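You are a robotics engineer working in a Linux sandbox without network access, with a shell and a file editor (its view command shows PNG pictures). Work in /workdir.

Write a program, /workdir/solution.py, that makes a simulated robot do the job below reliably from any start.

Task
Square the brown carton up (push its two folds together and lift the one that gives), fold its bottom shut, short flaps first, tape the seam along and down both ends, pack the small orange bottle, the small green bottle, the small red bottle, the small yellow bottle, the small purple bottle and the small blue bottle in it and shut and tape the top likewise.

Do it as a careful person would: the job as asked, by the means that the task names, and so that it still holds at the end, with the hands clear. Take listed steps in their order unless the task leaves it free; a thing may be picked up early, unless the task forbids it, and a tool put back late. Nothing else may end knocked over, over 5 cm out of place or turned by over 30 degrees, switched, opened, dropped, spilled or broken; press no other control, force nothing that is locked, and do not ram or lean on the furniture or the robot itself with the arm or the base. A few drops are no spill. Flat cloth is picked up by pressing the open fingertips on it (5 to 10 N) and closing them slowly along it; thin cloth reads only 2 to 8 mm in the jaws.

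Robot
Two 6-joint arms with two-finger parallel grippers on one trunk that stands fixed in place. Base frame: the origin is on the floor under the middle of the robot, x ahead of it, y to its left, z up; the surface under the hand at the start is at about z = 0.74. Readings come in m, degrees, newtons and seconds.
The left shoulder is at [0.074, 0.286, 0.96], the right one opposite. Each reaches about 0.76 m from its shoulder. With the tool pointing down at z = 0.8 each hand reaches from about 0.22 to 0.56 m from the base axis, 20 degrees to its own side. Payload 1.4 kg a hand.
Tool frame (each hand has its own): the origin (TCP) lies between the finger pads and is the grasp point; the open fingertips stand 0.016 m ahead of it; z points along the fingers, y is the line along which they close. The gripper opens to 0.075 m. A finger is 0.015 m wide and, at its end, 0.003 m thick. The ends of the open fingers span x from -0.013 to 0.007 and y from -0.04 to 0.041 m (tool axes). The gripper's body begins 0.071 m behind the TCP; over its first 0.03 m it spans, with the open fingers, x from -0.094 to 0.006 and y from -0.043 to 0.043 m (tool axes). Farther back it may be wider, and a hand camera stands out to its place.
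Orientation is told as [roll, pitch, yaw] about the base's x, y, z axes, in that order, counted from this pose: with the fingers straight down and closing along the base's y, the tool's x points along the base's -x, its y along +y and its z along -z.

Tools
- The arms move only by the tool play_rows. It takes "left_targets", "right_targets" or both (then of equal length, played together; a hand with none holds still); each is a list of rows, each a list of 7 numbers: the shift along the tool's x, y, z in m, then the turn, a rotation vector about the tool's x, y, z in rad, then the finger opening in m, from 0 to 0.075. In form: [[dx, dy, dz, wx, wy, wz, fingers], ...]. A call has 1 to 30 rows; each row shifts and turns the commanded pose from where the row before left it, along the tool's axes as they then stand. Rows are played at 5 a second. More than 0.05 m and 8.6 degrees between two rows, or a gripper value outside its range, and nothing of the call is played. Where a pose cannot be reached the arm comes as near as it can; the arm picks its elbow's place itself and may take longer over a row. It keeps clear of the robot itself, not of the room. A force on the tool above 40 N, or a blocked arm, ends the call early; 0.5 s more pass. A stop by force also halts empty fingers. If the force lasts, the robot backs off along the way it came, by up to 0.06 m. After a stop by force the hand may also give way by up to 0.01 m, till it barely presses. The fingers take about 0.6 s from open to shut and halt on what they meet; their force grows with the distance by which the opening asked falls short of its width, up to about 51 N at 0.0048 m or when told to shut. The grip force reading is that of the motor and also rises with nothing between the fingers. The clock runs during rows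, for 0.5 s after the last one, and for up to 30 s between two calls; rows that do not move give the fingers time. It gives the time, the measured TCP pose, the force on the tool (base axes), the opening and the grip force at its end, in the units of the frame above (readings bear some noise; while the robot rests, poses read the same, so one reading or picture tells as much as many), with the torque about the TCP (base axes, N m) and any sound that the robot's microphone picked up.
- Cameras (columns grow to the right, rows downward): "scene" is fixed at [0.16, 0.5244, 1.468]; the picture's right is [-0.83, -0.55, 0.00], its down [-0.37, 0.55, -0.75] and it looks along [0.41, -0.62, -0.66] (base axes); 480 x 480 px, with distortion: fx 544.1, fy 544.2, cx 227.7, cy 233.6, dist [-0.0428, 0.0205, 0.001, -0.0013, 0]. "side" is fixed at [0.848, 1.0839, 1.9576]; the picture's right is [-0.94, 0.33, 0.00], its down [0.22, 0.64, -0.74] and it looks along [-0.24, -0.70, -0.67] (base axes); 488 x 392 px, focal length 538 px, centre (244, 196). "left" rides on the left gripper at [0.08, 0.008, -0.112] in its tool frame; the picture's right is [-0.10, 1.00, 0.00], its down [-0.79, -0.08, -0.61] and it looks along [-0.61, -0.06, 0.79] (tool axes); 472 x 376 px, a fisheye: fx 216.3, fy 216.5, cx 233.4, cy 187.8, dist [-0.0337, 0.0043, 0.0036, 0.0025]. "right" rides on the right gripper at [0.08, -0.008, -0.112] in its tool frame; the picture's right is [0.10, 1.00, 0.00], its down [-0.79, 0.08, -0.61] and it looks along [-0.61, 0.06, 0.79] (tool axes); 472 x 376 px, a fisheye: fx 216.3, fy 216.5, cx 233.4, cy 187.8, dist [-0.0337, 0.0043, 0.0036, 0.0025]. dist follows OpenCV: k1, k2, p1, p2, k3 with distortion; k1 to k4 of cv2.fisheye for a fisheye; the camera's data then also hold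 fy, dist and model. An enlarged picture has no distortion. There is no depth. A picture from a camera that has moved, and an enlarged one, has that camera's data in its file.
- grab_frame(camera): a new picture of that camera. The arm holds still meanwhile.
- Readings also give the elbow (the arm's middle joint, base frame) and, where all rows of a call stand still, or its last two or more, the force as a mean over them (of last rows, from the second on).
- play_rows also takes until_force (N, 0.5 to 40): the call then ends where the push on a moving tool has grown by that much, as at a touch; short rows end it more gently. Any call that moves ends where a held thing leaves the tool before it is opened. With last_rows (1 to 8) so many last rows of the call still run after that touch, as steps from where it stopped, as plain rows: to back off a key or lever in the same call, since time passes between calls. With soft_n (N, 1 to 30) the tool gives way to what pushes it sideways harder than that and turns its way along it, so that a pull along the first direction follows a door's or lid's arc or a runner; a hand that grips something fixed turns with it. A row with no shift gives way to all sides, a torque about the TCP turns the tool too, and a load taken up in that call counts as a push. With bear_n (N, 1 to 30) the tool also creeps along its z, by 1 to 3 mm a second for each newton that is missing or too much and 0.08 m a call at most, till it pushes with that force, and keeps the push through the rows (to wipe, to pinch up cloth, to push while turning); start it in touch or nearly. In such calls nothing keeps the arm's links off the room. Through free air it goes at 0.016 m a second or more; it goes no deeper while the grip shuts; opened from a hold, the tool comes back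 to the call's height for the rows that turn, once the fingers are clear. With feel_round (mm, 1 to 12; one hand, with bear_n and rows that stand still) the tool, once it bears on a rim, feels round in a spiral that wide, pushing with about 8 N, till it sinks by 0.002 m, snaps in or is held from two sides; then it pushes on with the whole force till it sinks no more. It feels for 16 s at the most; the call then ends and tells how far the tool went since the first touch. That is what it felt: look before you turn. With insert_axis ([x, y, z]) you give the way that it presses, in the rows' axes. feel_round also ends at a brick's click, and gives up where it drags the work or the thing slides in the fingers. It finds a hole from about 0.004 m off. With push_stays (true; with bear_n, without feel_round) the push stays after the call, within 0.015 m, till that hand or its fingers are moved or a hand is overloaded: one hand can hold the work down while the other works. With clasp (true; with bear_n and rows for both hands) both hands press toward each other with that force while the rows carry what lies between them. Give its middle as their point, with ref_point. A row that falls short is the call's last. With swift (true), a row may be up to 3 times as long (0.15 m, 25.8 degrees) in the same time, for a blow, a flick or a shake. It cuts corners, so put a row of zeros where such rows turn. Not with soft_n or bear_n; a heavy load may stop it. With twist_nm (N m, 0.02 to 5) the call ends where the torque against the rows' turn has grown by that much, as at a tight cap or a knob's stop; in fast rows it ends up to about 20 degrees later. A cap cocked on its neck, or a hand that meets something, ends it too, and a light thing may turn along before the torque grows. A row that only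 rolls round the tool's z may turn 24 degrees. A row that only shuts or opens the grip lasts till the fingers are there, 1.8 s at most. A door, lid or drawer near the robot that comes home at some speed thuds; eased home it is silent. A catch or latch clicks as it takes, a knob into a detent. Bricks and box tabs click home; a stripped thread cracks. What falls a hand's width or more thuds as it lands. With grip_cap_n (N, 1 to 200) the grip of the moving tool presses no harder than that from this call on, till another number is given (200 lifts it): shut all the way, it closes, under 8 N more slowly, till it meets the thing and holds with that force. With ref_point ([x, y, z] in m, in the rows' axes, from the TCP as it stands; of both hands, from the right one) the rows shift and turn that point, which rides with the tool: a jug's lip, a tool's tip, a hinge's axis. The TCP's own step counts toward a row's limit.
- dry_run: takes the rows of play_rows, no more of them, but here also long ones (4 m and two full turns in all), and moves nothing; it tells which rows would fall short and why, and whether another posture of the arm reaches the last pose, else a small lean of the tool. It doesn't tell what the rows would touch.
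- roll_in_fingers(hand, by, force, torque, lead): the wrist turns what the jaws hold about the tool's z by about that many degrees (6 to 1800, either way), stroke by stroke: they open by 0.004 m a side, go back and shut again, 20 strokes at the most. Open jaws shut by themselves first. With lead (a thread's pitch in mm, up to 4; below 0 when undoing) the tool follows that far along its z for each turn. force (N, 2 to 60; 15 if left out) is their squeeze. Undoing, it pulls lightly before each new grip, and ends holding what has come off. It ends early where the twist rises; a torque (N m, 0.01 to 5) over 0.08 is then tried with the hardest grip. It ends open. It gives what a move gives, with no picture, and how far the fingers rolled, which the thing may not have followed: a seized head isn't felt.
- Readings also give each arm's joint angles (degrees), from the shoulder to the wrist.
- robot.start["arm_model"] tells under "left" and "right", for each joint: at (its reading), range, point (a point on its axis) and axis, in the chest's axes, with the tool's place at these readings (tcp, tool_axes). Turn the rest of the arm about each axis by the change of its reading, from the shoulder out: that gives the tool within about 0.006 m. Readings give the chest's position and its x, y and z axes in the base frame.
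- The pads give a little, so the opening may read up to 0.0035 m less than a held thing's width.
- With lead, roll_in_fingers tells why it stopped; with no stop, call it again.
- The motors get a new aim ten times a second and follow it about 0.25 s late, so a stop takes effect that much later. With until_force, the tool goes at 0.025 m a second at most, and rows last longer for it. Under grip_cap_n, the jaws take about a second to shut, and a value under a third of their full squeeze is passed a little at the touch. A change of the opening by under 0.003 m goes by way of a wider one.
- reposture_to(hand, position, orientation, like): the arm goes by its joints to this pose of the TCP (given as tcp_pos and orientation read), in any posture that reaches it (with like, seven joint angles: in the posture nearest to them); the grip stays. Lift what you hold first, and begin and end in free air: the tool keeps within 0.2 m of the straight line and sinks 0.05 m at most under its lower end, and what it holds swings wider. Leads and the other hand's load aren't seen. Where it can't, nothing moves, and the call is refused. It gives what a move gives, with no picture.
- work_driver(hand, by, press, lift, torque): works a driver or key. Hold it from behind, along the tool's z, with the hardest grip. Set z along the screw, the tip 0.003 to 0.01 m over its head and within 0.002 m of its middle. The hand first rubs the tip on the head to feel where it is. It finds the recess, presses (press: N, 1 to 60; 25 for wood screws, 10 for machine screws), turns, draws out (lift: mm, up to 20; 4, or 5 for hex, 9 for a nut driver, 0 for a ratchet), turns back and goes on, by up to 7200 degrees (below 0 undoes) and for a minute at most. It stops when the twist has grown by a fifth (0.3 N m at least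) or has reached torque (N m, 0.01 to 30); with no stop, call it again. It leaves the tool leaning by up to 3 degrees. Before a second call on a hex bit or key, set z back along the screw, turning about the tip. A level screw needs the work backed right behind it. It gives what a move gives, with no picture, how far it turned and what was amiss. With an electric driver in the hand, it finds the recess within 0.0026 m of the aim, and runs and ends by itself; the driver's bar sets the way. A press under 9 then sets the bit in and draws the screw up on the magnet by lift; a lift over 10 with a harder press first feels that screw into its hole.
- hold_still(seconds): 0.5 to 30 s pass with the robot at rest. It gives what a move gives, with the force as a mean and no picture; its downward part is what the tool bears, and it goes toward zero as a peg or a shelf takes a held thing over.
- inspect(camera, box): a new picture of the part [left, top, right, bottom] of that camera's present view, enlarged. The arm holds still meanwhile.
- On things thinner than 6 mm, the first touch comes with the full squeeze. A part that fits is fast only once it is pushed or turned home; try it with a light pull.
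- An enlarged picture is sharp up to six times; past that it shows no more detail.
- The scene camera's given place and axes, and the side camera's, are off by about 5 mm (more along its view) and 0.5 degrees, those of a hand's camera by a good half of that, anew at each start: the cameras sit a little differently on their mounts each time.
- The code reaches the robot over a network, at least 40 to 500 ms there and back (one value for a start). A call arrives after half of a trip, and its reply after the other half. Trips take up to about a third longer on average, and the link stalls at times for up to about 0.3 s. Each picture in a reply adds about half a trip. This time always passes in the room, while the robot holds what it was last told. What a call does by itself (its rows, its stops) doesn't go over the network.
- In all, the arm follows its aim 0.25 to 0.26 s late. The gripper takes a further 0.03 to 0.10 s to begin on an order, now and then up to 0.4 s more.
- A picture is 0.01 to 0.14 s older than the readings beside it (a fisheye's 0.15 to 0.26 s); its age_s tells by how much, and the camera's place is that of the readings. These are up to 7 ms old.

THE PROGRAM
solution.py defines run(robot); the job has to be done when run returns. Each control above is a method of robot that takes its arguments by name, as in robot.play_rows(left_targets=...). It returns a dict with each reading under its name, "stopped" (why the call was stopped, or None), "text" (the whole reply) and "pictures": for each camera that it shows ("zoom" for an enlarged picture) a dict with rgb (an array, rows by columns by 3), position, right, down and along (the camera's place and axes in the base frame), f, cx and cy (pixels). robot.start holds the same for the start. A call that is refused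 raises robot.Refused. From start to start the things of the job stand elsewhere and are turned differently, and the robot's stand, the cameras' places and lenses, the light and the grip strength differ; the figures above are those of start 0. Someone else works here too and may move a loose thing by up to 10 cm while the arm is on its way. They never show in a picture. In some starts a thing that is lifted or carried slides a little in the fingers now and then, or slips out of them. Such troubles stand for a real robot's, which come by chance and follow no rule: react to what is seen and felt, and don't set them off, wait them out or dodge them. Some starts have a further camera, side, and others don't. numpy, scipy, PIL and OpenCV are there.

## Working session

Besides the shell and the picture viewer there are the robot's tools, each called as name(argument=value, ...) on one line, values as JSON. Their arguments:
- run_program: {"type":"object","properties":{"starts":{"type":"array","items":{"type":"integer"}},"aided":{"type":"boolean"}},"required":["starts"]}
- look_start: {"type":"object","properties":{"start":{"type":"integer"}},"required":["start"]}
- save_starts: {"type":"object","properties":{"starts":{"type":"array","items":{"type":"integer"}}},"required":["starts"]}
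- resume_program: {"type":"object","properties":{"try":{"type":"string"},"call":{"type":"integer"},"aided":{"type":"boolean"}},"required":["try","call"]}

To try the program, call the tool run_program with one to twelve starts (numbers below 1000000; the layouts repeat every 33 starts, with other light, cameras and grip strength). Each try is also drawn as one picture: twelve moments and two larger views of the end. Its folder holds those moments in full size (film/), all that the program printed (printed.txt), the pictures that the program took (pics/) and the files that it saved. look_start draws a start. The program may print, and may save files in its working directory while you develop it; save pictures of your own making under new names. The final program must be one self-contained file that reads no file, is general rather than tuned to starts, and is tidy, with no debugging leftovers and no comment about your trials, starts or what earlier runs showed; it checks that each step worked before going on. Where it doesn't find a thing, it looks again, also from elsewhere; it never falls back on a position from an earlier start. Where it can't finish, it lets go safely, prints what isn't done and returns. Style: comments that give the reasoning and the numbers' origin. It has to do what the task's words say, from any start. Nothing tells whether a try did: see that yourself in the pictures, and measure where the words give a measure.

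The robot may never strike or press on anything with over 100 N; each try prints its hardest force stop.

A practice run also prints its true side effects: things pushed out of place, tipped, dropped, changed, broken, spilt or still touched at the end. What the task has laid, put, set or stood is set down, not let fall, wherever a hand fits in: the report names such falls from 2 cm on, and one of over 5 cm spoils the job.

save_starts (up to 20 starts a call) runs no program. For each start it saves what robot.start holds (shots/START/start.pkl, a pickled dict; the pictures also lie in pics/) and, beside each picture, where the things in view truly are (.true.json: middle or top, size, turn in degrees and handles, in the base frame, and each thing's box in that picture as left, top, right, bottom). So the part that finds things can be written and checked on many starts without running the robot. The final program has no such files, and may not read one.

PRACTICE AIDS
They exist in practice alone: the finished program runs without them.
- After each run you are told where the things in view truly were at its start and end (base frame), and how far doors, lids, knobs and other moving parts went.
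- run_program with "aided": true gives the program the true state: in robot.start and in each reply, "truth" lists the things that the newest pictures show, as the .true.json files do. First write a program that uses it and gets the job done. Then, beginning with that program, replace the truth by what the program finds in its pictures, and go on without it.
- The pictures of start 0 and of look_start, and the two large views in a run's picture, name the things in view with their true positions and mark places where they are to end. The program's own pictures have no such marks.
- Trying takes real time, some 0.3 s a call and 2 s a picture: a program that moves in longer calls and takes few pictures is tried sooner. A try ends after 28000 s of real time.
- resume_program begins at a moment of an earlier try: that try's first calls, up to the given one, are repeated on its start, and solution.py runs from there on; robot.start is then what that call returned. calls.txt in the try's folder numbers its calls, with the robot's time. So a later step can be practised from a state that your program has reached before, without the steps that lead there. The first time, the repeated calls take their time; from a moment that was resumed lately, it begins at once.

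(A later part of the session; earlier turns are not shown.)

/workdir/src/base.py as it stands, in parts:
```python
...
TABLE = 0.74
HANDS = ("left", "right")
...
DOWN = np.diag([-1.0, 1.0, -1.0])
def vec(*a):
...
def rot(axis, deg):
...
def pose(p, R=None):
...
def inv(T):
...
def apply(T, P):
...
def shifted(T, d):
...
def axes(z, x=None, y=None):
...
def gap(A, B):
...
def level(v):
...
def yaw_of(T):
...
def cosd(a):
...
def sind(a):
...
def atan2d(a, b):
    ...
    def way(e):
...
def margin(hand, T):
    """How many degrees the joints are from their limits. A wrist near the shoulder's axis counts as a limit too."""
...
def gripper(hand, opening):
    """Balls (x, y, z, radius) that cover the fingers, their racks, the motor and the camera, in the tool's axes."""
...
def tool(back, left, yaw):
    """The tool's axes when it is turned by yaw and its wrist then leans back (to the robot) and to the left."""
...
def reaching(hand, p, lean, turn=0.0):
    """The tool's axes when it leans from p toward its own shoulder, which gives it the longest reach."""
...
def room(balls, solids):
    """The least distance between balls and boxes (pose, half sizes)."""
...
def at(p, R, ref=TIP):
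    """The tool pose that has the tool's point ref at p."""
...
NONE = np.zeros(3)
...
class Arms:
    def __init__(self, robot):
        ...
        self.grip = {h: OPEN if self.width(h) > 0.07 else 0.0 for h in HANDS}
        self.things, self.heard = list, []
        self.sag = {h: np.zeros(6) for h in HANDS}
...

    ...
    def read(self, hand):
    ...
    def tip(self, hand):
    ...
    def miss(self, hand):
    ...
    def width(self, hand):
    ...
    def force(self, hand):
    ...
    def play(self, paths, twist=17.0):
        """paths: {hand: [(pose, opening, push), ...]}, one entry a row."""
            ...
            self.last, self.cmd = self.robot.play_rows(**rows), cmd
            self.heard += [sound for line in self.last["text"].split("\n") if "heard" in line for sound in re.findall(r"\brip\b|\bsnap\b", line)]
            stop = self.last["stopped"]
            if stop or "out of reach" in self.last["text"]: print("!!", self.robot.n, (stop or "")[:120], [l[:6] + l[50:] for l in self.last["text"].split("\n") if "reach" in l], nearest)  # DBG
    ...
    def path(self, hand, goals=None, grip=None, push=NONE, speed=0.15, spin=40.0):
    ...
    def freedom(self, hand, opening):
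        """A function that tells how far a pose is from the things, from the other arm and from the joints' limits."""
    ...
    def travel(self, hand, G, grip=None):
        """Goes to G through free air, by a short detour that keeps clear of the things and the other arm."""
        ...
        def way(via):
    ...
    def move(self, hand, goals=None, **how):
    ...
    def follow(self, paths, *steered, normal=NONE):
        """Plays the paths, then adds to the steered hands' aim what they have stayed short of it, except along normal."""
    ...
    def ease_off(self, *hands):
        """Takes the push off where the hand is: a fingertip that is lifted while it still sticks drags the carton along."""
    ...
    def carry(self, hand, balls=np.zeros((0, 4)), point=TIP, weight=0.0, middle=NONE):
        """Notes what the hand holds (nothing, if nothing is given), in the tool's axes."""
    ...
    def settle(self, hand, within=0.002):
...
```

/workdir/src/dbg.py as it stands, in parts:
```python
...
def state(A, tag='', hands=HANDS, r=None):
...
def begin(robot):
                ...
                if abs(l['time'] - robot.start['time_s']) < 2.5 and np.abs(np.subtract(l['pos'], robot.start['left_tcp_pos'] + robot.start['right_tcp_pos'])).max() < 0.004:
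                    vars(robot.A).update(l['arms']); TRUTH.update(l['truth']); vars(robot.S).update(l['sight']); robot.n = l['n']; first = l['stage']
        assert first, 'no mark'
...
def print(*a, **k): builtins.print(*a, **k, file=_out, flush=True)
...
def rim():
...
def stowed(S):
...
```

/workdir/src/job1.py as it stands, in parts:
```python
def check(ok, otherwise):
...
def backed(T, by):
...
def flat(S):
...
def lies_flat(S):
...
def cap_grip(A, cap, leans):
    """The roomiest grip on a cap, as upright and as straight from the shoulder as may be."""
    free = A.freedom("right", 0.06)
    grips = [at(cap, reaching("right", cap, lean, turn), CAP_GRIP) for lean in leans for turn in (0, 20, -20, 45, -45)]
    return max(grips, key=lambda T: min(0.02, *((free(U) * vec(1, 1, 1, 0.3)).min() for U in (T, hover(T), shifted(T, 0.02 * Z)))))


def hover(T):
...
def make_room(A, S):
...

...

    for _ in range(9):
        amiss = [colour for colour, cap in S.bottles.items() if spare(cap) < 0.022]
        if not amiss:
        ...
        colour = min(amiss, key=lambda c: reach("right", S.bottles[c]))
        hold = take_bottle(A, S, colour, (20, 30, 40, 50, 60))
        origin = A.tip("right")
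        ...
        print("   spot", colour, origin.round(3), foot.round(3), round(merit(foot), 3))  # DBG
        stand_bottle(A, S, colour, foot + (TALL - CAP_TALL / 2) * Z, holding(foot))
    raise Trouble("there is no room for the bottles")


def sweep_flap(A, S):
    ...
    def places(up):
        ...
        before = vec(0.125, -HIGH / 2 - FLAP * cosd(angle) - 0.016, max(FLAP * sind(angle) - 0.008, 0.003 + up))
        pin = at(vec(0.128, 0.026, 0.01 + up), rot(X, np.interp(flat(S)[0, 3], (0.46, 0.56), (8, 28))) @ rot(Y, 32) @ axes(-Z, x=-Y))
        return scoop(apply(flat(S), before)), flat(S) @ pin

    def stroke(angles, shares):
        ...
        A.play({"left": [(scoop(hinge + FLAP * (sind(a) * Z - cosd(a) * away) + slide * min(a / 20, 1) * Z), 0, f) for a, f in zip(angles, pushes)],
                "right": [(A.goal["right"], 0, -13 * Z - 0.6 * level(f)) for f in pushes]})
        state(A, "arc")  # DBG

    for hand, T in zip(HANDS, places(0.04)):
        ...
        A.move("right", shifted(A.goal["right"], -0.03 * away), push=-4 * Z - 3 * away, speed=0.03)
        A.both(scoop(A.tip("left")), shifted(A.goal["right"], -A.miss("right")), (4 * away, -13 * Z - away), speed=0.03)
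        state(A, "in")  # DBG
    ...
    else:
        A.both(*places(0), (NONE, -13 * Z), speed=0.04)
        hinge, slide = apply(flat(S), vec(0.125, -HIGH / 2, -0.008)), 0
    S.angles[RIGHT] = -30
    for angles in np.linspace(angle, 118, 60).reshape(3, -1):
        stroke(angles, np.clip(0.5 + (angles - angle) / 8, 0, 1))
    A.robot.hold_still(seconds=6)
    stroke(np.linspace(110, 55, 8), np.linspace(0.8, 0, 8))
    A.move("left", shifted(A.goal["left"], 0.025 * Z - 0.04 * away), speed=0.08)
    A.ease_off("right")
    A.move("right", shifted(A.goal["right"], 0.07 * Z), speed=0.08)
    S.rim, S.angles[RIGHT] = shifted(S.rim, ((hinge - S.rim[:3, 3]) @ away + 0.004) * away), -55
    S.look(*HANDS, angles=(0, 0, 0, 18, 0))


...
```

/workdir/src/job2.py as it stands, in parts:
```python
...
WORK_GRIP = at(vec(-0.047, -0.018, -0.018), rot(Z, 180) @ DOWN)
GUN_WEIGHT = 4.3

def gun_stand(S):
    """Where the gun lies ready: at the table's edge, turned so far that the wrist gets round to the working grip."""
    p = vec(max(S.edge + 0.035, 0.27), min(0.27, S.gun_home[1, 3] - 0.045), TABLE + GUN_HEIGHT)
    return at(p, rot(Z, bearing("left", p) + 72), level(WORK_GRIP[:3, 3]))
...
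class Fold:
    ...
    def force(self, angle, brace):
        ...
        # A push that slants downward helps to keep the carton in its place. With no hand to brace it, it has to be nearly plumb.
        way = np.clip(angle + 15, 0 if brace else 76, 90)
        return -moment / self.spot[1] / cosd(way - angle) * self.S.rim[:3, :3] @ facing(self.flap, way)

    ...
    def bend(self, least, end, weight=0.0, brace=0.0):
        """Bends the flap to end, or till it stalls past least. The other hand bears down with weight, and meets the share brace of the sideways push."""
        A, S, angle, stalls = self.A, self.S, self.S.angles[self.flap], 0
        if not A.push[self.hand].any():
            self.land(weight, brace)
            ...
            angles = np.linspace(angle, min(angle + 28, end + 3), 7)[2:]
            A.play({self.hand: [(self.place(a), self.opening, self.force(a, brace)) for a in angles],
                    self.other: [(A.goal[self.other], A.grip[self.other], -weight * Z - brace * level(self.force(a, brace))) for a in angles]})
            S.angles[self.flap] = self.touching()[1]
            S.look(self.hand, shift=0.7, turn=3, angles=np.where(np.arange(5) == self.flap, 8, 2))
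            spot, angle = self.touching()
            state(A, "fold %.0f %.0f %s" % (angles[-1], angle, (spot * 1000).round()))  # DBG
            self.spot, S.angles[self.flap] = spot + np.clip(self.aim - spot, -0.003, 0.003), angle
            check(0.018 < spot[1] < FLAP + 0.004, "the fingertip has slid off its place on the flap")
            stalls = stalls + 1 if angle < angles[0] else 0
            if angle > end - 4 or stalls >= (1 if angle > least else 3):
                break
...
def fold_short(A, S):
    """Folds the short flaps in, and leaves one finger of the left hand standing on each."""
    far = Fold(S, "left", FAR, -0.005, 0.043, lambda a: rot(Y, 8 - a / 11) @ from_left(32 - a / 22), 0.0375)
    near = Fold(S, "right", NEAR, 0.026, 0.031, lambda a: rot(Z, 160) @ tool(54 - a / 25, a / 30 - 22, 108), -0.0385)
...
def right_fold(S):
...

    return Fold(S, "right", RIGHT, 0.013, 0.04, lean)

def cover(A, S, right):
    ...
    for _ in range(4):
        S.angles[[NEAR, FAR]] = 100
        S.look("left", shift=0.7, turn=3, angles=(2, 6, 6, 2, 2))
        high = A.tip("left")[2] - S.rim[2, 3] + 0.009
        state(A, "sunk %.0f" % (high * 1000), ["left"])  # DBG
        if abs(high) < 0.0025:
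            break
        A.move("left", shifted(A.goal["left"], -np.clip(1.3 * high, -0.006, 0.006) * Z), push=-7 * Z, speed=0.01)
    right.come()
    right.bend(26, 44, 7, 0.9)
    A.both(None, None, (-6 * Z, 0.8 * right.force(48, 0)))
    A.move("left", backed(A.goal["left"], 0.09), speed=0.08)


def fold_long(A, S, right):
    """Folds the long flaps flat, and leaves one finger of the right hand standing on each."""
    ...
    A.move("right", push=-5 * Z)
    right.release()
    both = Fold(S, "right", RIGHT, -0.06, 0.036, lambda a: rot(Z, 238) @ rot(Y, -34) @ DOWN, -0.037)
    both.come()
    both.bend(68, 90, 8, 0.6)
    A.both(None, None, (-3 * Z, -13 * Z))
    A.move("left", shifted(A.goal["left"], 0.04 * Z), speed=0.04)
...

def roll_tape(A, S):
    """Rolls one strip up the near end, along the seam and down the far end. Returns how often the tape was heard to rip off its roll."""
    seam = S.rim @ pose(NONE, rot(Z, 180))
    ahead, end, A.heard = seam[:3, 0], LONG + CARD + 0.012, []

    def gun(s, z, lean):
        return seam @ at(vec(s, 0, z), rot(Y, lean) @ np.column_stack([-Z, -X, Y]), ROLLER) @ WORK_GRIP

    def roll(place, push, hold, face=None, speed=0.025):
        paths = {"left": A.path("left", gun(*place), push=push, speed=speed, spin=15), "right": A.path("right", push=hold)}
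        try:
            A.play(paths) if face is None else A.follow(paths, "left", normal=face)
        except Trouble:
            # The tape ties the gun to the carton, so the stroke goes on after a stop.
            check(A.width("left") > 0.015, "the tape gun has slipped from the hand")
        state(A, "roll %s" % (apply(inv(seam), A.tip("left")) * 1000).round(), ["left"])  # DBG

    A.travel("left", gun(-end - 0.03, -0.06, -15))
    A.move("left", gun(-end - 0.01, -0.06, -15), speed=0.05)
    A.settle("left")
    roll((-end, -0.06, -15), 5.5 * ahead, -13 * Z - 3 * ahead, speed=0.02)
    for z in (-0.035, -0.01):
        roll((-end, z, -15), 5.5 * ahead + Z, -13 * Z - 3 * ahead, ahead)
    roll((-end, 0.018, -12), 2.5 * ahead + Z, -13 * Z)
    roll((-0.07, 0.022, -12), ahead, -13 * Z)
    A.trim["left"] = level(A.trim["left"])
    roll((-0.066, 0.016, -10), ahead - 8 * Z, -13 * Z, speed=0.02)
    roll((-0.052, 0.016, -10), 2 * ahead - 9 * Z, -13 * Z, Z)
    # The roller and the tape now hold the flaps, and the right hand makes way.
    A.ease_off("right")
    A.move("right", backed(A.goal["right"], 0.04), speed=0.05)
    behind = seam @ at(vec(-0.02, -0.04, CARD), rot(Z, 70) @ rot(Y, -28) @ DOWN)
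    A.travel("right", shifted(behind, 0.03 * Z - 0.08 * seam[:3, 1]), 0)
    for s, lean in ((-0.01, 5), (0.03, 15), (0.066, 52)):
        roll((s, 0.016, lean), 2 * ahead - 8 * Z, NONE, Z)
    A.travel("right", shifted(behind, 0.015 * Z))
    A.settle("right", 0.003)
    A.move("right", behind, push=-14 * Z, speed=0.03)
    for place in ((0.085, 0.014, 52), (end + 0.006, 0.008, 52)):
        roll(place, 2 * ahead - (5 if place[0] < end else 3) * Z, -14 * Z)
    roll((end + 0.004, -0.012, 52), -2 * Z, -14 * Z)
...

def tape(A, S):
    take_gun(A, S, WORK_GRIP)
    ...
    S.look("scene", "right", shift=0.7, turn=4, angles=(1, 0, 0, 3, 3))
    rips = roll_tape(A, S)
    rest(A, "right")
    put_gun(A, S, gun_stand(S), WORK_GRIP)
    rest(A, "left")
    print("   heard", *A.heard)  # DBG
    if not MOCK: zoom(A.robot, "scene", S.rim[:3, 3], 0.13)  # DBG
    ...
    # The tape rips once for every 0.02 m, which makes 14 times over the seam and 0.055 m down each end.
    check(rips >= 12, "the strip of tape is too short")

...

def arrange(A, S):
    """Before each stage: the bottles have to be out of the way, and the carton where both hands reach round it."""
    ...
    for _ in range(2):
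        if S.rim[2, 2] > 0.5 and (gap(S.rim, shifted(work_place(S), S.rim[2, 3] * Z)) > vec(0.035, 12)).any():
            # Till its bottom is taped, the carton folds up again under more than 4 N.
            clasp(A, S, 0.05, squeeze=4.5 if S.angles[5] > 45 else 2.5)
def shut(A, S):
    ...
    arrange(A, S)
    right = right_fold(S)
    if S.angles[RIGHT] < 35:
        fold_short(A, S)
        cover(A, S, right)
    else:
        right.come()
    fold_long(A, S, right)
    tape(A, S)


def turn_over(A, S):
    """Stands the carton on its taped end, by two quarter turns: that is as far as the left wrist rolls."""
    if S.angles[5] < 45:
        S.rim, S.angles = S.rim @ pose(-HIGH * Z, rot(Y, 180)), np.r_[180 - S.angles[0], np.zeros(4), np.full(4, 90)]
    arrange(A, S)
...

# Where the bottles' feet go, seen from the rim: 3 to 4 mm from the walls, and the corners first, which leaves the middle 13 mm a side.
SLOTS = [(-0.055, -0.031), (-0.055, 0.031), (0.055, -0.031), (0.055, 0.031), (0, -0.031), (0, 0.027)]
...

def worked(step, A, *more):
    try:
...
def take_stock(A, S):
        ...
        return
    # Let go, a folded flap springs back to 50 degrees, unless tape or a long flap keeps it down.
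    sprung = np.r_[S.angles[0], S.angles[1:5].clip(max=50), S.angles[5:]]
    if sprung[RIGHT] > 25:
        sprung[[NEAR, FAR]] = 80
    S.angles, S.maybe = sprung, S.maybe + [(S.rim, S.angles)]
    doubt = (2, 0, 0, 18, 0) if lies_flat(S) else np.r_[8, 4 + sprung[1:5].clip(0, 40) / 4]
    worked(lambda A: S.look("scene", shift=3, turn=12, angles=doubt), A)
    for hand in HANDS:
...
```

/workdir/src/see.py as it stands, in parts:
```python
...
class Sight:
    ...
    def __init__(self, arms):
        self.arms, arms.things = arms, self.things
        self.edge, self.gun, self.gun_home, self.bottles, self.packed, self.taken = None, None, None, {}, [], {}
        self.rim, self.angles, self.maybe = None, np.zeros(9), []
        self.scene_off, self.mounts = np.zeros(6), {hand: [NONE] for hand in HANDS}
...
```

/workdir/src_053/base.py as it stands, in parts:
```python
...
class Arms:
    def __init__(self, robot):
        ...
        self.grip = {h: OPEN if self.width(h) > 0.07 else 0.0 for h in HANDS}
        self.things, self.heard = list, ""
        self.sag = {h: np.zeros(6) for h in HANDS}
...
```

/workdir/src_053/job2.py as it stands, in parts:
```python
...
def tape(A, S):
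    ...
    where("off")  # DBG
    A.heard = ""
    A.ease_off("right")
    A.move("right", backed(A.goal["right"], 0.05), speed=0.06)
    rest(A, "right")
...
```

```bash
cd /workdir/tools; ./sum 53 | grep heard; ./sum 54 | grep heard; cat ed.py; cat > /tmp/e1.py <<'E'
from ed import ed
ed('job1.py',
'''        pin = at(vec(0.128, 0.026, 0.01 + up), rot(X, np.interp(flat(S)[0, 3], (0.46, 0.56), (8, 28))) @ rot(Y, 32) @ axes(-Z, x=-Y))
        return scoop(apply(flat(S), before)), flat(S) @ pin
''','''        # The pinning hand leans toward the flap no more than its reach needs, or its camera would be in the flap's way.
        pins = [flat(S) @ at(vec(0.128, 0.014, 0.01), rot(X, lean) @ rot(Y, 34) @ axes(-Z, x=-Y)) for lean in range(2, 30, 2)]
        return scoop(apply(flat(S), before)), shifted(max(pins, key=lambda T: min(margin("right", T), 14)), up * Z)
''',
'''                "right": [(A.goal["right"], 0, -13 * Z - 0.6 * level(f)) for f in pushes]})
        state(A, "arc")  # DBG
''','''                "right": [(A.goal["right"], 0, -np.interp(a, (30, 60), (12, 9.5)) * Z - 0.6 * level(f)) for a, f in zip(angles, pushes)]})
        state(A, "arc")  # DBG
        # A fingertip that has gone over the edge runs ahead by 6 mm for each newton of its push.
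        return A.miss("left") @ away > -0.018
''',
'''(4 * away, -13 * Z - away), speed=0.03)''','''(4 * away, -12 * Z - away), speed=0.03)''',
'''A.both(*places(0), (NONE, -13 * Z), speed=0.04)''','''A.both(*places(0), (NONE, -11 * Z), speed=0.04)''',
'''    S.angles[RIGHT] = -30
    for angles in np.linspace(angle, 118, 60).reshape(3, -1):
        stroke(angles, np.clip(0.5 + (angles - angle) / 8, 0, 1))
    A.robot.hold_still(seconds=6)
    stroke(np.linspace(110, 55, 8), np.linspace(0.8, 0, 8))
    A.move("left", shifted(A.goal["left"], 0.025 * Z - 0.04 * away), speed=0.08)
    A.ease_off("right")
    A.move("right", shifted(A.goal["right"], 0.07 * Z), speed=0.08)
    S.rim, S.angles[RIGHT] = shifted(S.rim, ((hinge - S.rim[:3, 3]) @ away + 0.004) * away), -55
    S.look(*HANDS, angles=(0, 0, 0, 18, 0))
''','''    S.rim, S.angles[RIGHT] = shifted(S.rim, ((hinge - S.rim[:3, 3]) @ away + 0.004) * away), -angle
    S.maybe = [(S.rim, np.where(np.arange(9) == RIGHT, -a, S.angles)) for a in (0, 30, 55)]
    if all(stroke(angles, np.clip(0.5 + (angles - angle) / 8, 0, 1)) for angles in np.linspace(angle, 118, 60).reshape(3, -1)):
        S.angles[RIGHT] = -55
        A.robot.hold_still(seconds=6)
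        stroke(np.linspace(110, 55, 8), np.linspace(0.8, 0, 8))
    else:
        A.ease_off("left")
        A.move("left", shifted(A.goal["left"], (TABLE + 0.06 - A.tip("left")[2]) * Z), speed=0.08)
    A.move("left", shifted(A.goal["left"], 0.025 * Z - 0.04 * away), speed=0.08)
    A.ease_off("right")
    A.move("right", shifted(A.goal["right"], 0.07 * Z), speed=0.08)
    S.look(*HANDS, angles=(0, 0, 0, 12, 0))
''',
'''        amiss = [colour for colour, cap in S.bottles.items() if spare(cap) < 0.022]''',
'''        amiss = [colour for colour, cap in S.bottles.items() if spare(cap) < (0.022 if lies_flat(S) and colour not in S.moved else 0.004)]''',
'''        hold = take_bottle(A, S, colour, (20, 30, 40, 50, 60))''','''        hold = take_bottle(A, S, colour, dict.fromkeys((20, 30, 40, 50, 60), 0.02))''',
'''        stand_bottle(A, S, colour, foot + (TALL - CAP_TALL / 2) * Z, holding(foot))
''','''        stand_bottle(A, S, colour, foot + (TALL - CAP_TALL / 2) * Z, holding(foot))
        S.moved.append(colour)
''',
'''    """The roomiest grip on a cap, as upright and as straight from the shoulder as may be."""
    free = A.freedom("right", 0.06)
    grips = [at(cap, reaching("right", cap, lean, turn), CAP_GRIP) for lean in leans for turn in (0, 20, -20, 45, -45)]
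    return max(grips, key=lambda T: min(0.02, *((free(U) * vec(1, 1, 1, 0.3)).min() for U in (T, hover(T), shifted(T, 0.02 * Z)))))
''','''    """The roomiest grip on a cap, as straight from the shoulder as may be. leans tells for each lean how much room counts."""
    free = A.freedom("right", 0.06)
    grips = [(at(cap, reaching("right", cap, lean, turn), CAP_GRIP), most) for lean, most in leans.items() for turn in (0, 20, -20, 45, -45)]
    rooms = [min(most, *((free(U) * vec(1, 1, 1, 0.3)).min() for U in (T, hover(T), shifted(T, 0.02 * Z)))) for T, most in grips]
    return grips[np.argmax(rooms)][0]
''')
ed('see.py','''        self.edge, self.gun, self.gun_home, self.bottles, self.packed, self.taken = None, None, None, {}, [], {}
''','''        self.edge, self.gun, self.gun_home = None, None, None
        self.bottles, self.moved, self.packed, self.taken = {}, [], [], {}
''')
ed('job2.py',
'max(S.edge + 0.035, 0.27)','max(S.edge + 0.035, 0.31)',
'''        way = np.clip(angle + 15, 0 if brace else 76, 90)
        return -moment / self.spot[1] / cosd(way - angle)''','''        way = np.clip(angle + (15 if self.flap < RIGHT else 25), 0 if brace else 76, 90)
        return -moment / max(self.spot[1], 0.028) / cosd(way - angle)''',
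'''        A, S, angle, stalls = self.A, self.S, self.S.angles[self.flap], 0
''','''        A, S, angle, stalls, lead = self.A, self.S, self.S.angles[self.flap], 0, 0.0
''',
'''[(self.place(a), self.opening, self.force(a, brace)) for a in angles],''','''[(self.place(a - lead), self.opening, self.force(a, brace)) for a in angles],''',
'''            S.angles[self.flap] = self.touching()[1]
''','''            S.angles[self.flap] = np.clip(self.touching()[1], angle - 10, angle + 45)
''',
'''            self.spot, S.angles[self.flap] = spot + np.clip(self.aim - spot, -0.003, 0.003), angle
            check(0.018 < spot[1] < FLAP + 0.004, "the fingertip has slid off its place on the flap")
            stalls = stalls + 1 if angle < angles[0] else 0
''','''            check(0.018 < spot[1] < FLAP + 0.004 and abs(angle - angles[-1]) < 45, "the fingertip has slid off its place on the flap")
            self.spot, S.angles[self.flap] = spot + np.clip(self.aim - spot, -0.003, 0.003), angle
            stalls, lead = stalls + 1 if angle < angles[0] else 0, max(lead + 0.7 * (angle - angles[-1]), 0)
''',
'''Fold(S, "left", FAR, -0.005, 0.043, lambda a: rot(Y, 8 - a / 11) @ from_left(32 - a / 22), 0.0375)''',
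'''Fold(S, "left", FAR, -0.012, 0.043, lambda a: rot(Y, 8 - a / 11) @ from_left(32), 0.0375)''',
'''Fold(S, "right", RIGHT, 0.013, 0.04, lean)''','''Fold(S, "right", RIGHT, 0.013, 0.045, lean)''',
'''        S.angles[[NEAR, FAR]] = 100
''','''        S.angles[[NEAR, FAR]] = 97
''',
'''S.rim[2, 3] + 0.009
''','''S.rim[2, 3] + 0.006
''',
'''        if abs(high) < 0.0025:
''','''        if abs(high) < 0.004:
''',
'''    right.bend(26, 44, 7, 0.9)
    A.both(None, None, (-6 * Z, 0.8 * right.force(48, 0)))
''','''    right.bend(33, 48, 7, 0.9)
    A.both(None, right.place(S.angles[RIGHT]), (-6 * Z, 0.8 * right.force(48, 0)))
''',
'''    right.release()
    both = Fold(S, "right", RIGHT, -0.06, 0.036, lambda a: rot(Z, 238) @ rot(Y, -34) @ DOWN, -0.037)
    both.come()
    both.bend(68, 90, 8, 0.6)
''','''    right.release()
    straddle(S).bend(68, 90, 8, 0.6)
''',
'''def fold_long(A, S, right):''','''def straddle(S):
    """Brings the open right hand over the far end of the seam."""
    both = Fold(S, "right", RIGHT, -0.06, 0.036, lambda a: rot(Z, 238) @ rot(Y, -34) @ DOWN, -0.037)
    both.come()
    return both


def fold_long(A, S, right):''',
'''    right = right_fold(S)
    if S.angles[RIGHT] < 35:
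        fold_short(A, S)
        cover(A, S, right)
    else:
        right.come()
    fold_long(A, S, right)
    tape(A, S)
''','''    right = right_fold(S)
    if S.angles[[RIGHT, LEFT]].min() > 75:
        # A strip that has come out too short holds the flaps down for the next one.
        straddle(S).land(0, 0)
        A.move("right", push=-13 * Z)
    else:
        if S.angles[RIGHT] < 35:
            fold_short(A, S)
            cover(A, S, right)
        else:
            right.come()
        fold_long(A, S, right)
    tape(A, S)
''',
'''def arrange(A, S):''','''def astray(S):
    """The stroke with the tape gun leaves the arms only 0.02 m and 6 degrees of latitude."""
    return S.rim[2, 2] > 0.5 and (gap(S.rim, shifted(work_place(S), S.rim[2, 3] * Z)) > vec(0.022, 6)).any()


def arrange(A, S):''',
'''        if S.rim[2, 2] > 0.5 and (gap(S.rim, shifted(work_place(S), S.rim[2, 3] * Z)) > vec(0.035, 12)).any():
''','''        if astray(S):
''',
'''    sprung = np.r_[S.angles[0], S.angles[1:5].clip(max=50), S.angles[5:]]
    if sprung[RIGHT] > 25:
        sprung[[NEAR, FAR]] = 80
    S.angles, S.maybe = sprung, S.maybe + [(S.rim, S.angles)]
    doubt = (2, 0, 0, 18, 0) if lies_flat(S) else np.r_[8, 4 + sprung[1:5].clip(0, 40) / 4]
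''','''    held = S.angles
    sprung = np.r_[held[0], np.where(held[1:5] > 16, 0.62 * held[1:5] - 8, held[1:5]), held[5:]]
    guesses = [np.where(np.isin(np.arange(9), kept), held, sprung) for kept in ((), (NEAR, FAR), (NEAR, FAR, RIGHT), (NEAR, FAR, RIGHT, LEFT))]
    S.angles, S.maybe = guesses[int(held[RIGHT] > 55)], S.maybe + [(S.rim, angles) for angles in np.unique(guesses, axis=0)]
    doubt = (2, 0, 0, 18, 0) if lies_flat(S) else np.r_[8, 6 + sprung[1:5].clip(0, 40) / 4]
''',
'''    # Let go, a folded flap springs back to 50 degrees, unless''','''    # Let go, a folded flap springs back by nearly half, unless''')
s=open('/workdir/src/job2.py').read()
a=s.index('def roll_tape'); b=s.index('def tape(A, S)')
s=s[:a]+'''def roll_tape(A, S):
    """Rolls one strip up the near end, along the seam and down the far end."""
    seam = S.rim @ pose(NONE, rot(Z, 180))
    ahead, end, top = seam[:3, 0].copy(), LONG + CARD + ROLLER_ROUND, CARD + ROLLER_ROUND

    def gun(s, z, lean):
        return seam @ at(vec(s, 0, z), rot(Y, lean) @ np.column_stack([-Z, -X, Y]), ROLLER) @ WORK_GRIP

    def roll(place, push, hold, face=None, speed=0.025):
        paths = {"left": A.path("left", gun(*place), push=push, speed=speed, spin=15), "right": A.path("right", push=hold)}
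        try:
            A.play(paths) if face is None else A.follow(paths, "left", normal=face)
        except Trouble:
            # The tape ties the gun to the carton, so the stroke goes on after a stop.
            check(A.width("left") > 0.015, "the tape gun has slipped from the hand")
        state(A, "roll %s" % (apply(inv(seam), A.tip("left")) * 1000).round(), ["left"])  # DBG
        if face is not None:
            # The roller has felt where the face truly is. Going on from there keeps the push what it should be.
            felt = -np.clip(A.miss("left") @ face, -0.005, 0.005) * face
            seam[:], A.goal["left"] = shifted(seam, felt), shifted(A.goal["left"], felt)

    A.travel("left", gun(-end - 0.03, -0.06, -26))
    A.move("left", gun(-end - 0.01, -0.06, -26), speed=0.05)
    A.settle("left")
    roll((-end, -0.06, -26), 5.5 * ahead, -13 * Z - 3 * ahead, ahead, speed=0.02)
    for z in (-0.035, -0.01):
        roll((-end, z, -26), 5.5 * ahead + Z, -13 * Z - 3 * ahead, ahead)
    roll((-end, top + 0.002, -18), 2.5 * ahead + Z, -13 * Z)
    roll((-0.07, top + 0.006, -12), ahead, -13 * Z)
    A.trim["left"] = level(A.trim["left"])
    roll((-0.066, top, -10), ahead - 8 * Z, -13 * Z, Z, speed=0.02)
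    roll((-0.05, top, -10), 2 * ahead - 9 * Z, -13 * Z, Z)
    # The roller and the tape now hold the flaps, and the right hand makes way.
    A.ease_off("right")
    A.move("right", backed(A.goal["right"], 0.04), speed=0.05)
    behind = S.rim @ at(vec(0.02, 0.04, CARD), rot(Z, 250) @ rot(Y, -28) @ DOWN)
    A.travel("right", shifted(behind, 0.03 * Z - 0.08 * seam[:3, 1]), 0)
    for s, lean in ((-0.012, 5), (0.022, 15), (0.046, 34), (0.064, 52)):
        roll((s, top, lean), 2 * ahead - 9 * Z, NONE, Z)
    A.travel("right", shifted(behind, 0.015 * Z))
    A.settle("right", 0.003)
    A.move("right", behind, push=-14 * Z, speed=0.03)
    roll((LONG, top, 52), 2 * ahead - 7 * Z, -14 * Z)
    # The roller has to be well down past the edge before it is drawn against the wall, or it climbs back on top.
    for off in (0.008, 0.02):
        roll((end + off, 0.008, 52), 2 * ahead - 3 * Z, -14 * Z)
        roll((end + off - 0.003, -0.015, 52), -2 * Z, -14 * Z)
        if A.tip("left")[2] < seam[2, 3] - 0.007:
            break
    A.trim["left"] = NONE
    for z in (-0.018, -0.045, -0.067):
        roll((end, z, 53), -6 * ahead - 2 * Z, 3 * ahead - 14 * Z, ahead)
    # Drawn 0.1 m away from the wall with the gun tipped back, the tape parts at the blade.
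    for off, lean in ((0.02, 45), (0.04, 35), (0.065, 25), (0.09, 20), (0.11, 15), (0.13, 5)):
        if off < 0.12 or not A.heard.endswith("snap"):
            roll((end + off, -0.08 - off / 10, lean), NONE, -14 * Z, speed=0.03)
    A.ease_off("right")
    A.move("right", backed(A.goal["right"], 0.05), speed=0.06)


'''+s[b:]
open('/workdir/src/job2.py','w').write(s)
ed('job2.py','''    rips = roll_tape(A, S)
''','''    A.heard = ""
    roll_tape(A, S)
''','''print("   heard", *A.heard)''','''print("   heard", A.heard.replace("rip", "r").replace("snap", "S"))''',
'''    check(rips >= 12, "the strip of tape is too short")''','''    check(11 * "rip" in A.heard and A.heard.count("rip") >= 13, "the strip of tape is broken or too short")''',
'GUN_WEIGHT = 4.3','GUN_WEIGHT, ROLLER_ROUND = 4.3, 0.012')
ed('base.py','self.things, self.heard = list, []','self.things, self.heard = list, ""',
'''self.heard += [sound for line in self.last["text"].split("\\n") if "heard" in line for sound in re.findall(r"\\brip\\b|\\bsnap\\b", line)]''',
'''self.heard += "".join(re.findall(r"\\brip\\b|\\bsnap\\b", " ".join(re.findall("heard.*", self.last["text"]))))''')
E
python3 - < /tmp/e1.py; ./o 54 10 4pack | grep -vE "spot#" | sed -n '1,/5shut/p' | cut -c1-170 | grep -E "stow|packed|down|Trouble|!!"
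```

```text
0survey@1 1square_up@18 1raised@76 2shut@114    heardrrrrrrrrrrrrrrS
   heardrSrrrrrrrrrrrrrrrSrS
   heardrrSrrrrrrSrSrrrS
def ed(name, *pairs):
    p='/workdir/src/'+name; s=open(p).read()
    for a,b in zip(pairs[::2],pairs[1::2]):
        assert a in s, a
        s=s.replace(a,b)
    open(p,'w').write(s)
 stow (-.055 -.031) [-5. 10.] -40 [-2.5 2.5] -3
down #390 | r e(2 1 6; 0 -2 0) F(-2.4 -.9 11.8) w31.5 | C [.384 .081 .806] y21 t90 bT-8 W86 fB90 rB90
 packed o(-43 -42 -67; t0)
 stow (-.055 .031) [ 5. 10.] 80 [2.5 5. ] 4
down #413 | r e(-1 16 9; 5 1 0) F(-.2 1.3 10.6) w31.5 | C [.386 .094 .804] y16 t87 bB90 W86 rB90
 packed o(-30 -44 -68; t0) g(-40 2 -68; t0)
 stow (.055 -.031) [-7.5 . ] 0 [-5. .] 4
down #436 | r e(0 -4 -2; -1 0 0) F(-.5 -.7 5.6) w31.5 | C [.385 .095 .804] y14 t90 bB90 W86 fB90 lB90
 packed o(-32 -40 -68; t0) g(-46 5 -68; t0) r(70 -30 -67; t0)
 stow (.055 .031) [10. -7.5] 20 [ 7.5 -2.5] 4
down #462 | r e(1 -1 3; 0 0 0) F(1.4 .2 5.4) w31.9 | C [.385 .095 .804] y14 t90 bB90 W86 fB90 lB90
 packed o(-29 -39 -68; t0) g(-46 4 -68; t0) r(73 -27 -67; t0) y(60 31 -67; t0)
 stow (0 -.031) [-7.5 . ] -20 [-5. 2.5] 5
down #487 | r e(-1 1 0; 0 -1 1) F(-1.5 -.2 7.4) w31.5 | C [.382 .092 .804] y17 t90 bT-3 W86 fB90
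 packed o(-34 -37 -68; t0) g(-46 7 -68; t0) r(68 -34 -67; t0) y(61 25 -67; t0) p(8 -34 -71; t0)
 stow (0 .027) [5. 5.] 80 [5. 2.5] 9
down #514 | r e(1 8 2; 2 0 0) F(1.6 -.6 5.4) w31.5 | C [.384 .091 .804] y14 t90 bB90 W86 fT-3
 packed o(-31 -37 -68; t0) g(-44 7 -68; t0) r(71 -31 -67; t0) y(62 28 -68; t0) p(11 -33 -72; t0) b(13 17 -72; t0)
```

```bash
cd /workdir/tools; cat > /tmp/p2.py <<'E'
exec(open('/workdir/tools/redo.py').read())
restore(54,10,390)
ns=[n for n in PICS if 366<n<520]
sel=[]
for d in (390,413,436,462,487,514):
    n=min(k for k in ns if k>d); sel.append(PICS[n])
for d in (462,487,514):
    n=max(k for k in ns if k<d); sel.append(PICS[n])
print(' '.join(sel))
E
F=$(python3 - < /tmp/p2.py | tail -1); cd /workdir; python3 tools/mont.py v/a.png 3 472 $F
```

```text
(no output)
```

View /workdir/v/a.png

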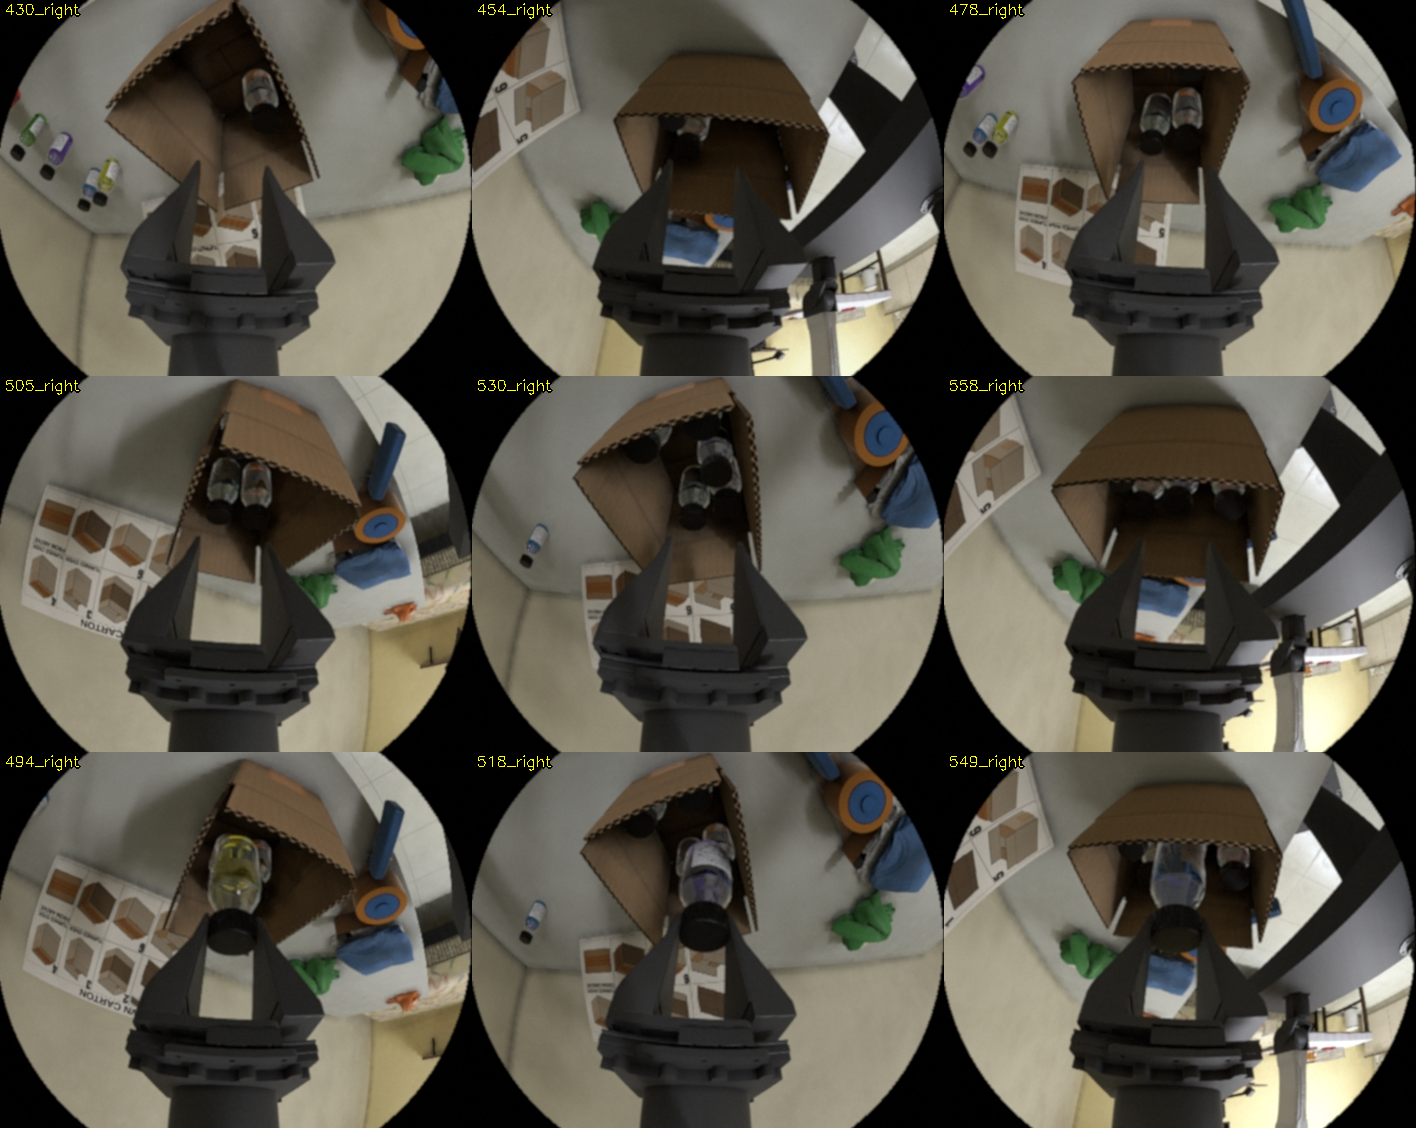

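```bash
cd /workdir/tools; cat > /tmp/e2.py <<'E'
from ed import ed
s=open('/workdir/src/job2.py').read()
a=s.index("# Where the bottles' feet go"); b=s.index('def worked')
s=s[:a]+'''def next_slot(S):
    """Where the next bottle's foot goes, seen from the rim: first the corners, 6 mm from the walls, then the gaps between them."""
    if len(S.packed) < 4:
        return grid((-0.053, 0.053), (-0.028, 0.028), 0)[len(S.packed)]
    spots = grid(np.arange(-0.02, 0.021, 0.002), -0.028 if len(S.packed) == 4 else np.arange(0.018, 0.032, 0.002), 0)
    gaps = np.c_[np.linalg.norm(spots[:, None] - list(S.packed.values()), axis=2) - ROUND, WIDE - spots[:, 1]]
    return spots[np.exp(-gaps / 0.002).sum(1).argmin()]


def standing(S, hold, foot, tilt, yaw):
    """The tool's pose that has the held bottle over a point of the carton's floor, tilted about the rim's x and y."""
    R = rot(X, tilt[0]) @ rot(Y, tilt[1]) @ rot(Z, yaw - yaw_of(hold))
    return S.rim @ pose(foot + (CARD - HIGH + ROUND * sind(np.hypot(*tilt))) * Z, R) @ hold


def roomiest(S, hold, foot, yaws=(0, 20, -20, 45, 70, 90)):
    """The room that the hand has at best with the bottle on foot, and the tilt and yaw that give it. A bottle topples from 25 degrees on."""
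    balls, walls = np.array(gripper("right", 0.04)), S.solids()
    # A flap's edge does not get in between the hand's parts, so the gaps between the balls are filled.
    filled = np.unique((balls[:-3, None] + balls[:-3]).reshape(-1, 4) / 2, axis=0)
    balls = np.vstack([filled, balls[-3:], (*apply(inv(hold), 0.07 * Z), 0.013)])
    others = [(S.rim @ pose(p + (CARD - HIGH + TALL / 2) * Z), vec(0.015, 0.015, TALL / 2)) for p in S.packed.values()]

    def merit(tilt, yaw):
        T = shifted(standing(S, hold, foot, tilt, yaw), 0.004 * Z)
        hull = apply(T, balls[:, :3]), balls[:, 3]
        least = min(room(hull, walls[::3] + walls[1::3]), room(hull, others) + 0.004, margin("right", shifted(T, 0.06 * Z)) / 1000, 0.014)
        return least - 0.0003 * np.hypot(*tilt)

    tilts = [t for t in grid(np.arange(-10, 11, 2.5), np.arange(-10, 11, 2.5), 0)[:, :2] if np.hypot(*t) < 11.3]
    return max(((merit(tilt, yaw), tilt, yaw) for tilt in tilts for yaw in yaws), key=lambda c: c[0])


def stow(A, S, colour):
    """Stands a bottle in the carton. The hand only fits near the middle, so the bottle leans that way till it is let go."""
    foot = next_slot(S)
    entry = foot * vec(0.3, 0.75 if len(S.packed) < 5 else 1, 0)
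    holds = {lean: at((TALL - CAP_TALL / 2) * Z, tool(lean, 0, 0), CAP_GRIP) for lean in (12, 20, 28, 36)}
    hold = take_bottle(A, S, colour, {lean: roomiest(S, H, foot)[0] + 0.004 for lean, H in holds.items()})
    _, tilt, yaw = roomiest(S, hold, foot)
    first = roomiest(S, hold, entry, [yaw])[1]
    print("   stow", foot, round(atan2d(np.hypot(*hold[:2, 2]), -hold[2, 2])), tilt, yaw, first, round(_ * 1000))  # DBG

    def over(height):
        # High over the flaps the arm reaches only with the bottle leaning toward it.
        ways = [standing(S, hold, entry + height * Z, first * (height < 0.1) + lean * vec(-0.5, 0.87), yaw) for lean in range(0, 28, 3)]
        return max(ways, key=lambda T: min(margin("right", T), 8))

    A.travel("right", over(0.2))
    S.look("scene", "right", shift=1, turn=4, angles=(1, 2, 2, 2, 2))
    A.move("right", [over(0.2), over(0.16), over(0.125)], speed=0.08)
    try:
        S.look("right", shift=0.5, turn=2, angles=(0, 1, 1, 1, 1))
        A.move("right", over(0.12), speed=0.05)
        A.settle("right")
        for height in (0.07, 0.014):
            A.follow({"right": A.path("right", over(height), speed=0.05)}, "right")
            state(A, "in", ["right"])  # DBG
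            check(A.miss("right")[2] > -0.014, "the bottle does not go in")
        S.look("right", shift=0.4, turn=2, angles=(0, 1, 1, 1, 1))
        for height in (0.009, 0.006):
            A.follow({"right": A.path("right", standing(S, hold, foot + height * Z, tilt, yaw), speed=0.04)}, "right")
            state(A, "in", ["right"])  # DBG
        set_bottle(A, standing(S, hold, foot, tilt, yaw), 0.042)
    except Trouble:
        # A bottle that leaves the fingers between the walls is in the carton all the same.
        if 0.024 < A.width("right") < 0.04:
            A.trim["right"] = NONE
            A.move("right", [over(height) for height in (0.07, 0.12, 0.16, 0.2)], speed=0.06)
            raise
        A.carry("right")
    S.packed[colour] = level(apply(inv(S.rim) @ A.read("right") @ inv(hold), NONE))
    A.move("right", [shifted(A.goal["right"], 0.025 * Z), over(0.11)], speed=0.06)
    S.look("scene", "right", shift=1, turn=4, angles=(1, 2, 2, 2, 2))
    stowed(S); print("   noted", (S.packed[colour] * 1000).round())  # DBG


def pack(A, S):
    arrange(A, S)
    for colour in HUES:
        if colour not in S.packed:
            stow(A, S, colour)


'''+s[b:]
open('/workdir/src/job2.py','w').write(s)
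ed('see.py','self.taken = {}, [], [], {}','self.taken = {}, [], {}, {}')
ed('dbg.py',"vars(robot.S).update(l['sight']);","vars(robot.S).update(l['sight']); robot.A.heard = ''; robot.S.packed = robot.S.packed if isinstance(robot.S.packed, dict) else dict.fromkeys(robot.S.packed, NONE);")
E
python3 - < /tmp/e2.py; ./dev; time ./mm 7 3
```

```text
   parted 112 [4. 0.] [ 2. 10.] 1square_up arc
   call 112 after arc: arms, plate, things [  2.  50. 130.]
   call 115 after arc: arms, plate, things [  7.  50. 131.]
   call 275 after fold 93 93 [-60.  36.]: arms, plate, things [  2.  76. 133.]
   parted 277 [18.  0.] [ 2. 10.] 2shut fold 93 93 [-60.  36.]
   call 277 after fold 93 93 [-60.  36.]: arms, plate, things [  2.  76. 221.]
   call 281 after held: arms, plate, things [-7. 76. 47.]
   call 297 after roll [-96.   0. -60.]: arms, plate, things [  5.  75. 131.]
   parted 299 [9. 0.] [ 2. 10.] 2shut roll [-96.   0. -35.]
   call 299 after roll [-96.   0. -35.]: arms, plate, things [  1.  76. 129.]
   parted 301 [11.  0.] [ 2. 10.] 2shut roll [-96.   0. -10.]
   call 301 after roll [-96.   0. -10.]: arms, plate, things [  1.  76. 129.]
   parted 303 [20.  0.] [ 2. 10.] 2shut roll [-96.   0.  17.]
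   call 303 after roll [-96.   0.  17.]: arms, plate, things [  1.  76. 125.]
   parted 305 [15.  0.] [ 2. 10.] 2shut roll [-70.   0.  21.]
   call 305 after roll [-70.   0.  21.]: arms, plate, things [  2.  75. 130.]
   heard 
   stow [-0.053 -0.028  0.   ] 36 [-2.5 10. ] 90 [0. 5.] 7
   noted [-53. -28.  -0.]
   stow [-0.053  0.028  0.   ] 20 [ 5. 10.] 90 [5.  7.5] 4
   noted [-53.  28.  -0.]
   stow [ 0.053 -0.028  0.   ] 12 [-7.5  0. ] 0 [-7.5  0. ] 2
   noted [ 53. -28.  -0.]
   call 455 after down: arms, plate, things [382.  12.  53.]
   call 456 after down: arms, plate, things [518.  14.  14.]
   call 457 after down: arms, plate, things [520.  12.   7.]
   call 458 after down: arms, plate, things [ 523.    6. 1000.]
   call 460 after gripped yellow: arms, plate, things [ 519.    5. 1000.]
   stow [0.053 0.028 0.   ] 12 [7.5 0. ] 0 [7.5 0. ] 1
   tight travel right 7 [array([ 12.,   2., 507., 133.]), array([ 31.,  99., 388.,  45.])] 4pack gripped yellow
   call 461 after gripped yellow: arms, plate, things [ 400.   11. 1000.]
   noted [53. 28. -0.]
   stow [-0.    -0.028  0.   ] 36 [-2.5  2.5] 90 [0.  2.5] 8
   noted [  0. -28.  -0.]
   call 502 after down: arms, plate, things [519.  15.  38.]
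   call 504 after down: arms, plate, things [521.  14.  10.]
   call 505 after down: arms, plate, things [ 524.    9. 1000.]
   call 507 after gripped blue: arms, plate, things [ 521.   10. 1000.]
   stow [-0.     0.024  0.   ] 20 [2.5 2.5] 90 [2.5 2.5] 5
   noted [ 0. 24. -0.]
   call 628 after fold 93 93 [-60.  36.]: arms, plate, things [  3.  73. 148.]
   parted 630 [19.  0.] [ 2. 10.] 5shut fold 93 93 [-60.  36.]
   call 630 after fold 93 93 [-60.  36.]: arms, plate, things [  2.  73. 174.]
   parted 634 [10.  0.] [ 2. 10.] 5shut held
   call 634 after held: arms, plate, things [ 2. 73. 49.]
   twist 646 19 5shut lifted
   twist 647 19 5shut roll [-96.   0. -60.]
   twist 649 19 5shut roll [-96.   0. -35.]
   call 650 after roll [-96.   0. -35.]: arms, plate, things [  2.  72. 294.]
   parted 652 [14.  0.] [ 2. 10.] 5shut roll [-96.   0. -10.]
   call 652 after roll [-96.   0. -10.]: arms, plate, things [  1.  72. 284.]
   parted 654 [22.  0.] [ 2. 10.] 5shut roll [-95.  -0.  18.]
   call 654 after roll [-95.  -0.  18.]: arms, plate, things [  1.  73. 284.]
   parted 656 [12.  0.] [ 2. 10.] 5shut roll [-70.   0.  21.]
   call 656 after roll [-70.   0.  21.]: arms, plate, things [  2.  72. 285.]
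   heard 
0surv(99 99) 1squa(37 11) 1rais(4 32) 2shut(3 0) 3turn(22 9) 4pack(21 7) 5shut(10 8) 6retu(21 18)
mock 7 ok 1102 s 568 calls, cpu 128
   call 55 after down: arms, plate, things [ 7. 79. 28.]
   call 89 after arc: arms, plate, things [ 7. 58. 66.]
   call 250 after fold 93 93 [-60.  36.]: arms, plate, things [  6.  84. 123.]
   parted 252 [5. 0.] [ 2. 10.] 2shut fold 93 93 [-60.  36.]
   call 252 after fold 93 93 [-60.  36.]: arms, plate, things [  2.  87. 210.]
   call 256 after held: arms, plate, things [ 7. 88. 49.]
   tight travel left 5 [array([ 93.,  25., 103.,  72.]), array([30., 12., 24., 84.])] 2shut lifted
   call 266 after lifted: arms, plate, things [  63.   14. 1000.]
   twist 269 19 2shut lifted
   twist 271 19 2shut roll [-95.   0. -60.]
   twist 273 19 2shut roll [-95.   0. -35.]
   parted 278 [1. 0.] [ 2. 10.] 2shut roll [-95.   0.  17.]
   call 278 after roll [-95.   0.  17.]: arms, plate, things [  2.  78. 123.]
   heard 
   stow [-0.053 -0.028  0.   ] 36 [-2.5 10. ] 90 [0. 0.] 7
   noted [-53. -28.  -0.]
   stow [-0.053  0.028  0.   ] 12 [ 2.5 10. ] 90 [0. 5.] 9
   noted [-53.  28.  -0.]
   stow [ 0.053 -0.028  0.   ] 36 [ -2.5 -10. ] 90 [0. 0.] 6
   noted [ 53. -28.  -0.]
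   stow [0.053 0.028 0.   ] 12 [7.5 0. ] 0 [7.5 0. ] 1
   noted [53. 28. -0.]
   stow [-0.    -0.028  0.   ] 36 [-2.5  0. ] 90 [0. 0.] 11
   noted [  0. -28.  -0.]
   stow [-0.     0.024  0.   ] 12 [0.  2.5] 90 [0.  2.5] 8
   noted [ 0. 24. -0.]
   parted 618 [3. 0.] [ 2. 10.] 5shut fold 93 93 [-60.  36.]
   call 618 after fold 93 93 [-60.  36.]: arms, plate, things [  2.  79. 138.]
   parted 620 [5. 0.] [ 2. 10.] 5shut fold 93 93 [-60.  36.]
   call 620 after fold 93 93 [-60.  36.]: arms, plate, things [  2.  84. 169.]
   call 624 after held: arms, plate, things [ 6. 84. 49.]
   call 635 after lifted: arms, plate, things [  51.   14. 1000.]
   twist 638 19 5shut lifted
   twist 640 19 5shut roll [-96.   0. -60.]
   twist 642 19 5shut roll [-96.   0. -35.]
   call 647 after roll [-96.  -0.  18.]: arms, plate, things [  2.  78. 264.]
   heard 
0surv(24 12) 1squa(37 31) 1rais(8 26) 2shut(18 13) 3turn(9 18) 4pack(21 7) 5shut(7 9) 6retu(21 17)
mock 3 ok 1051 s 561 calls, cpu 113
real	2m8.828s
user	4m0.718s
sys	0m0.473s
```

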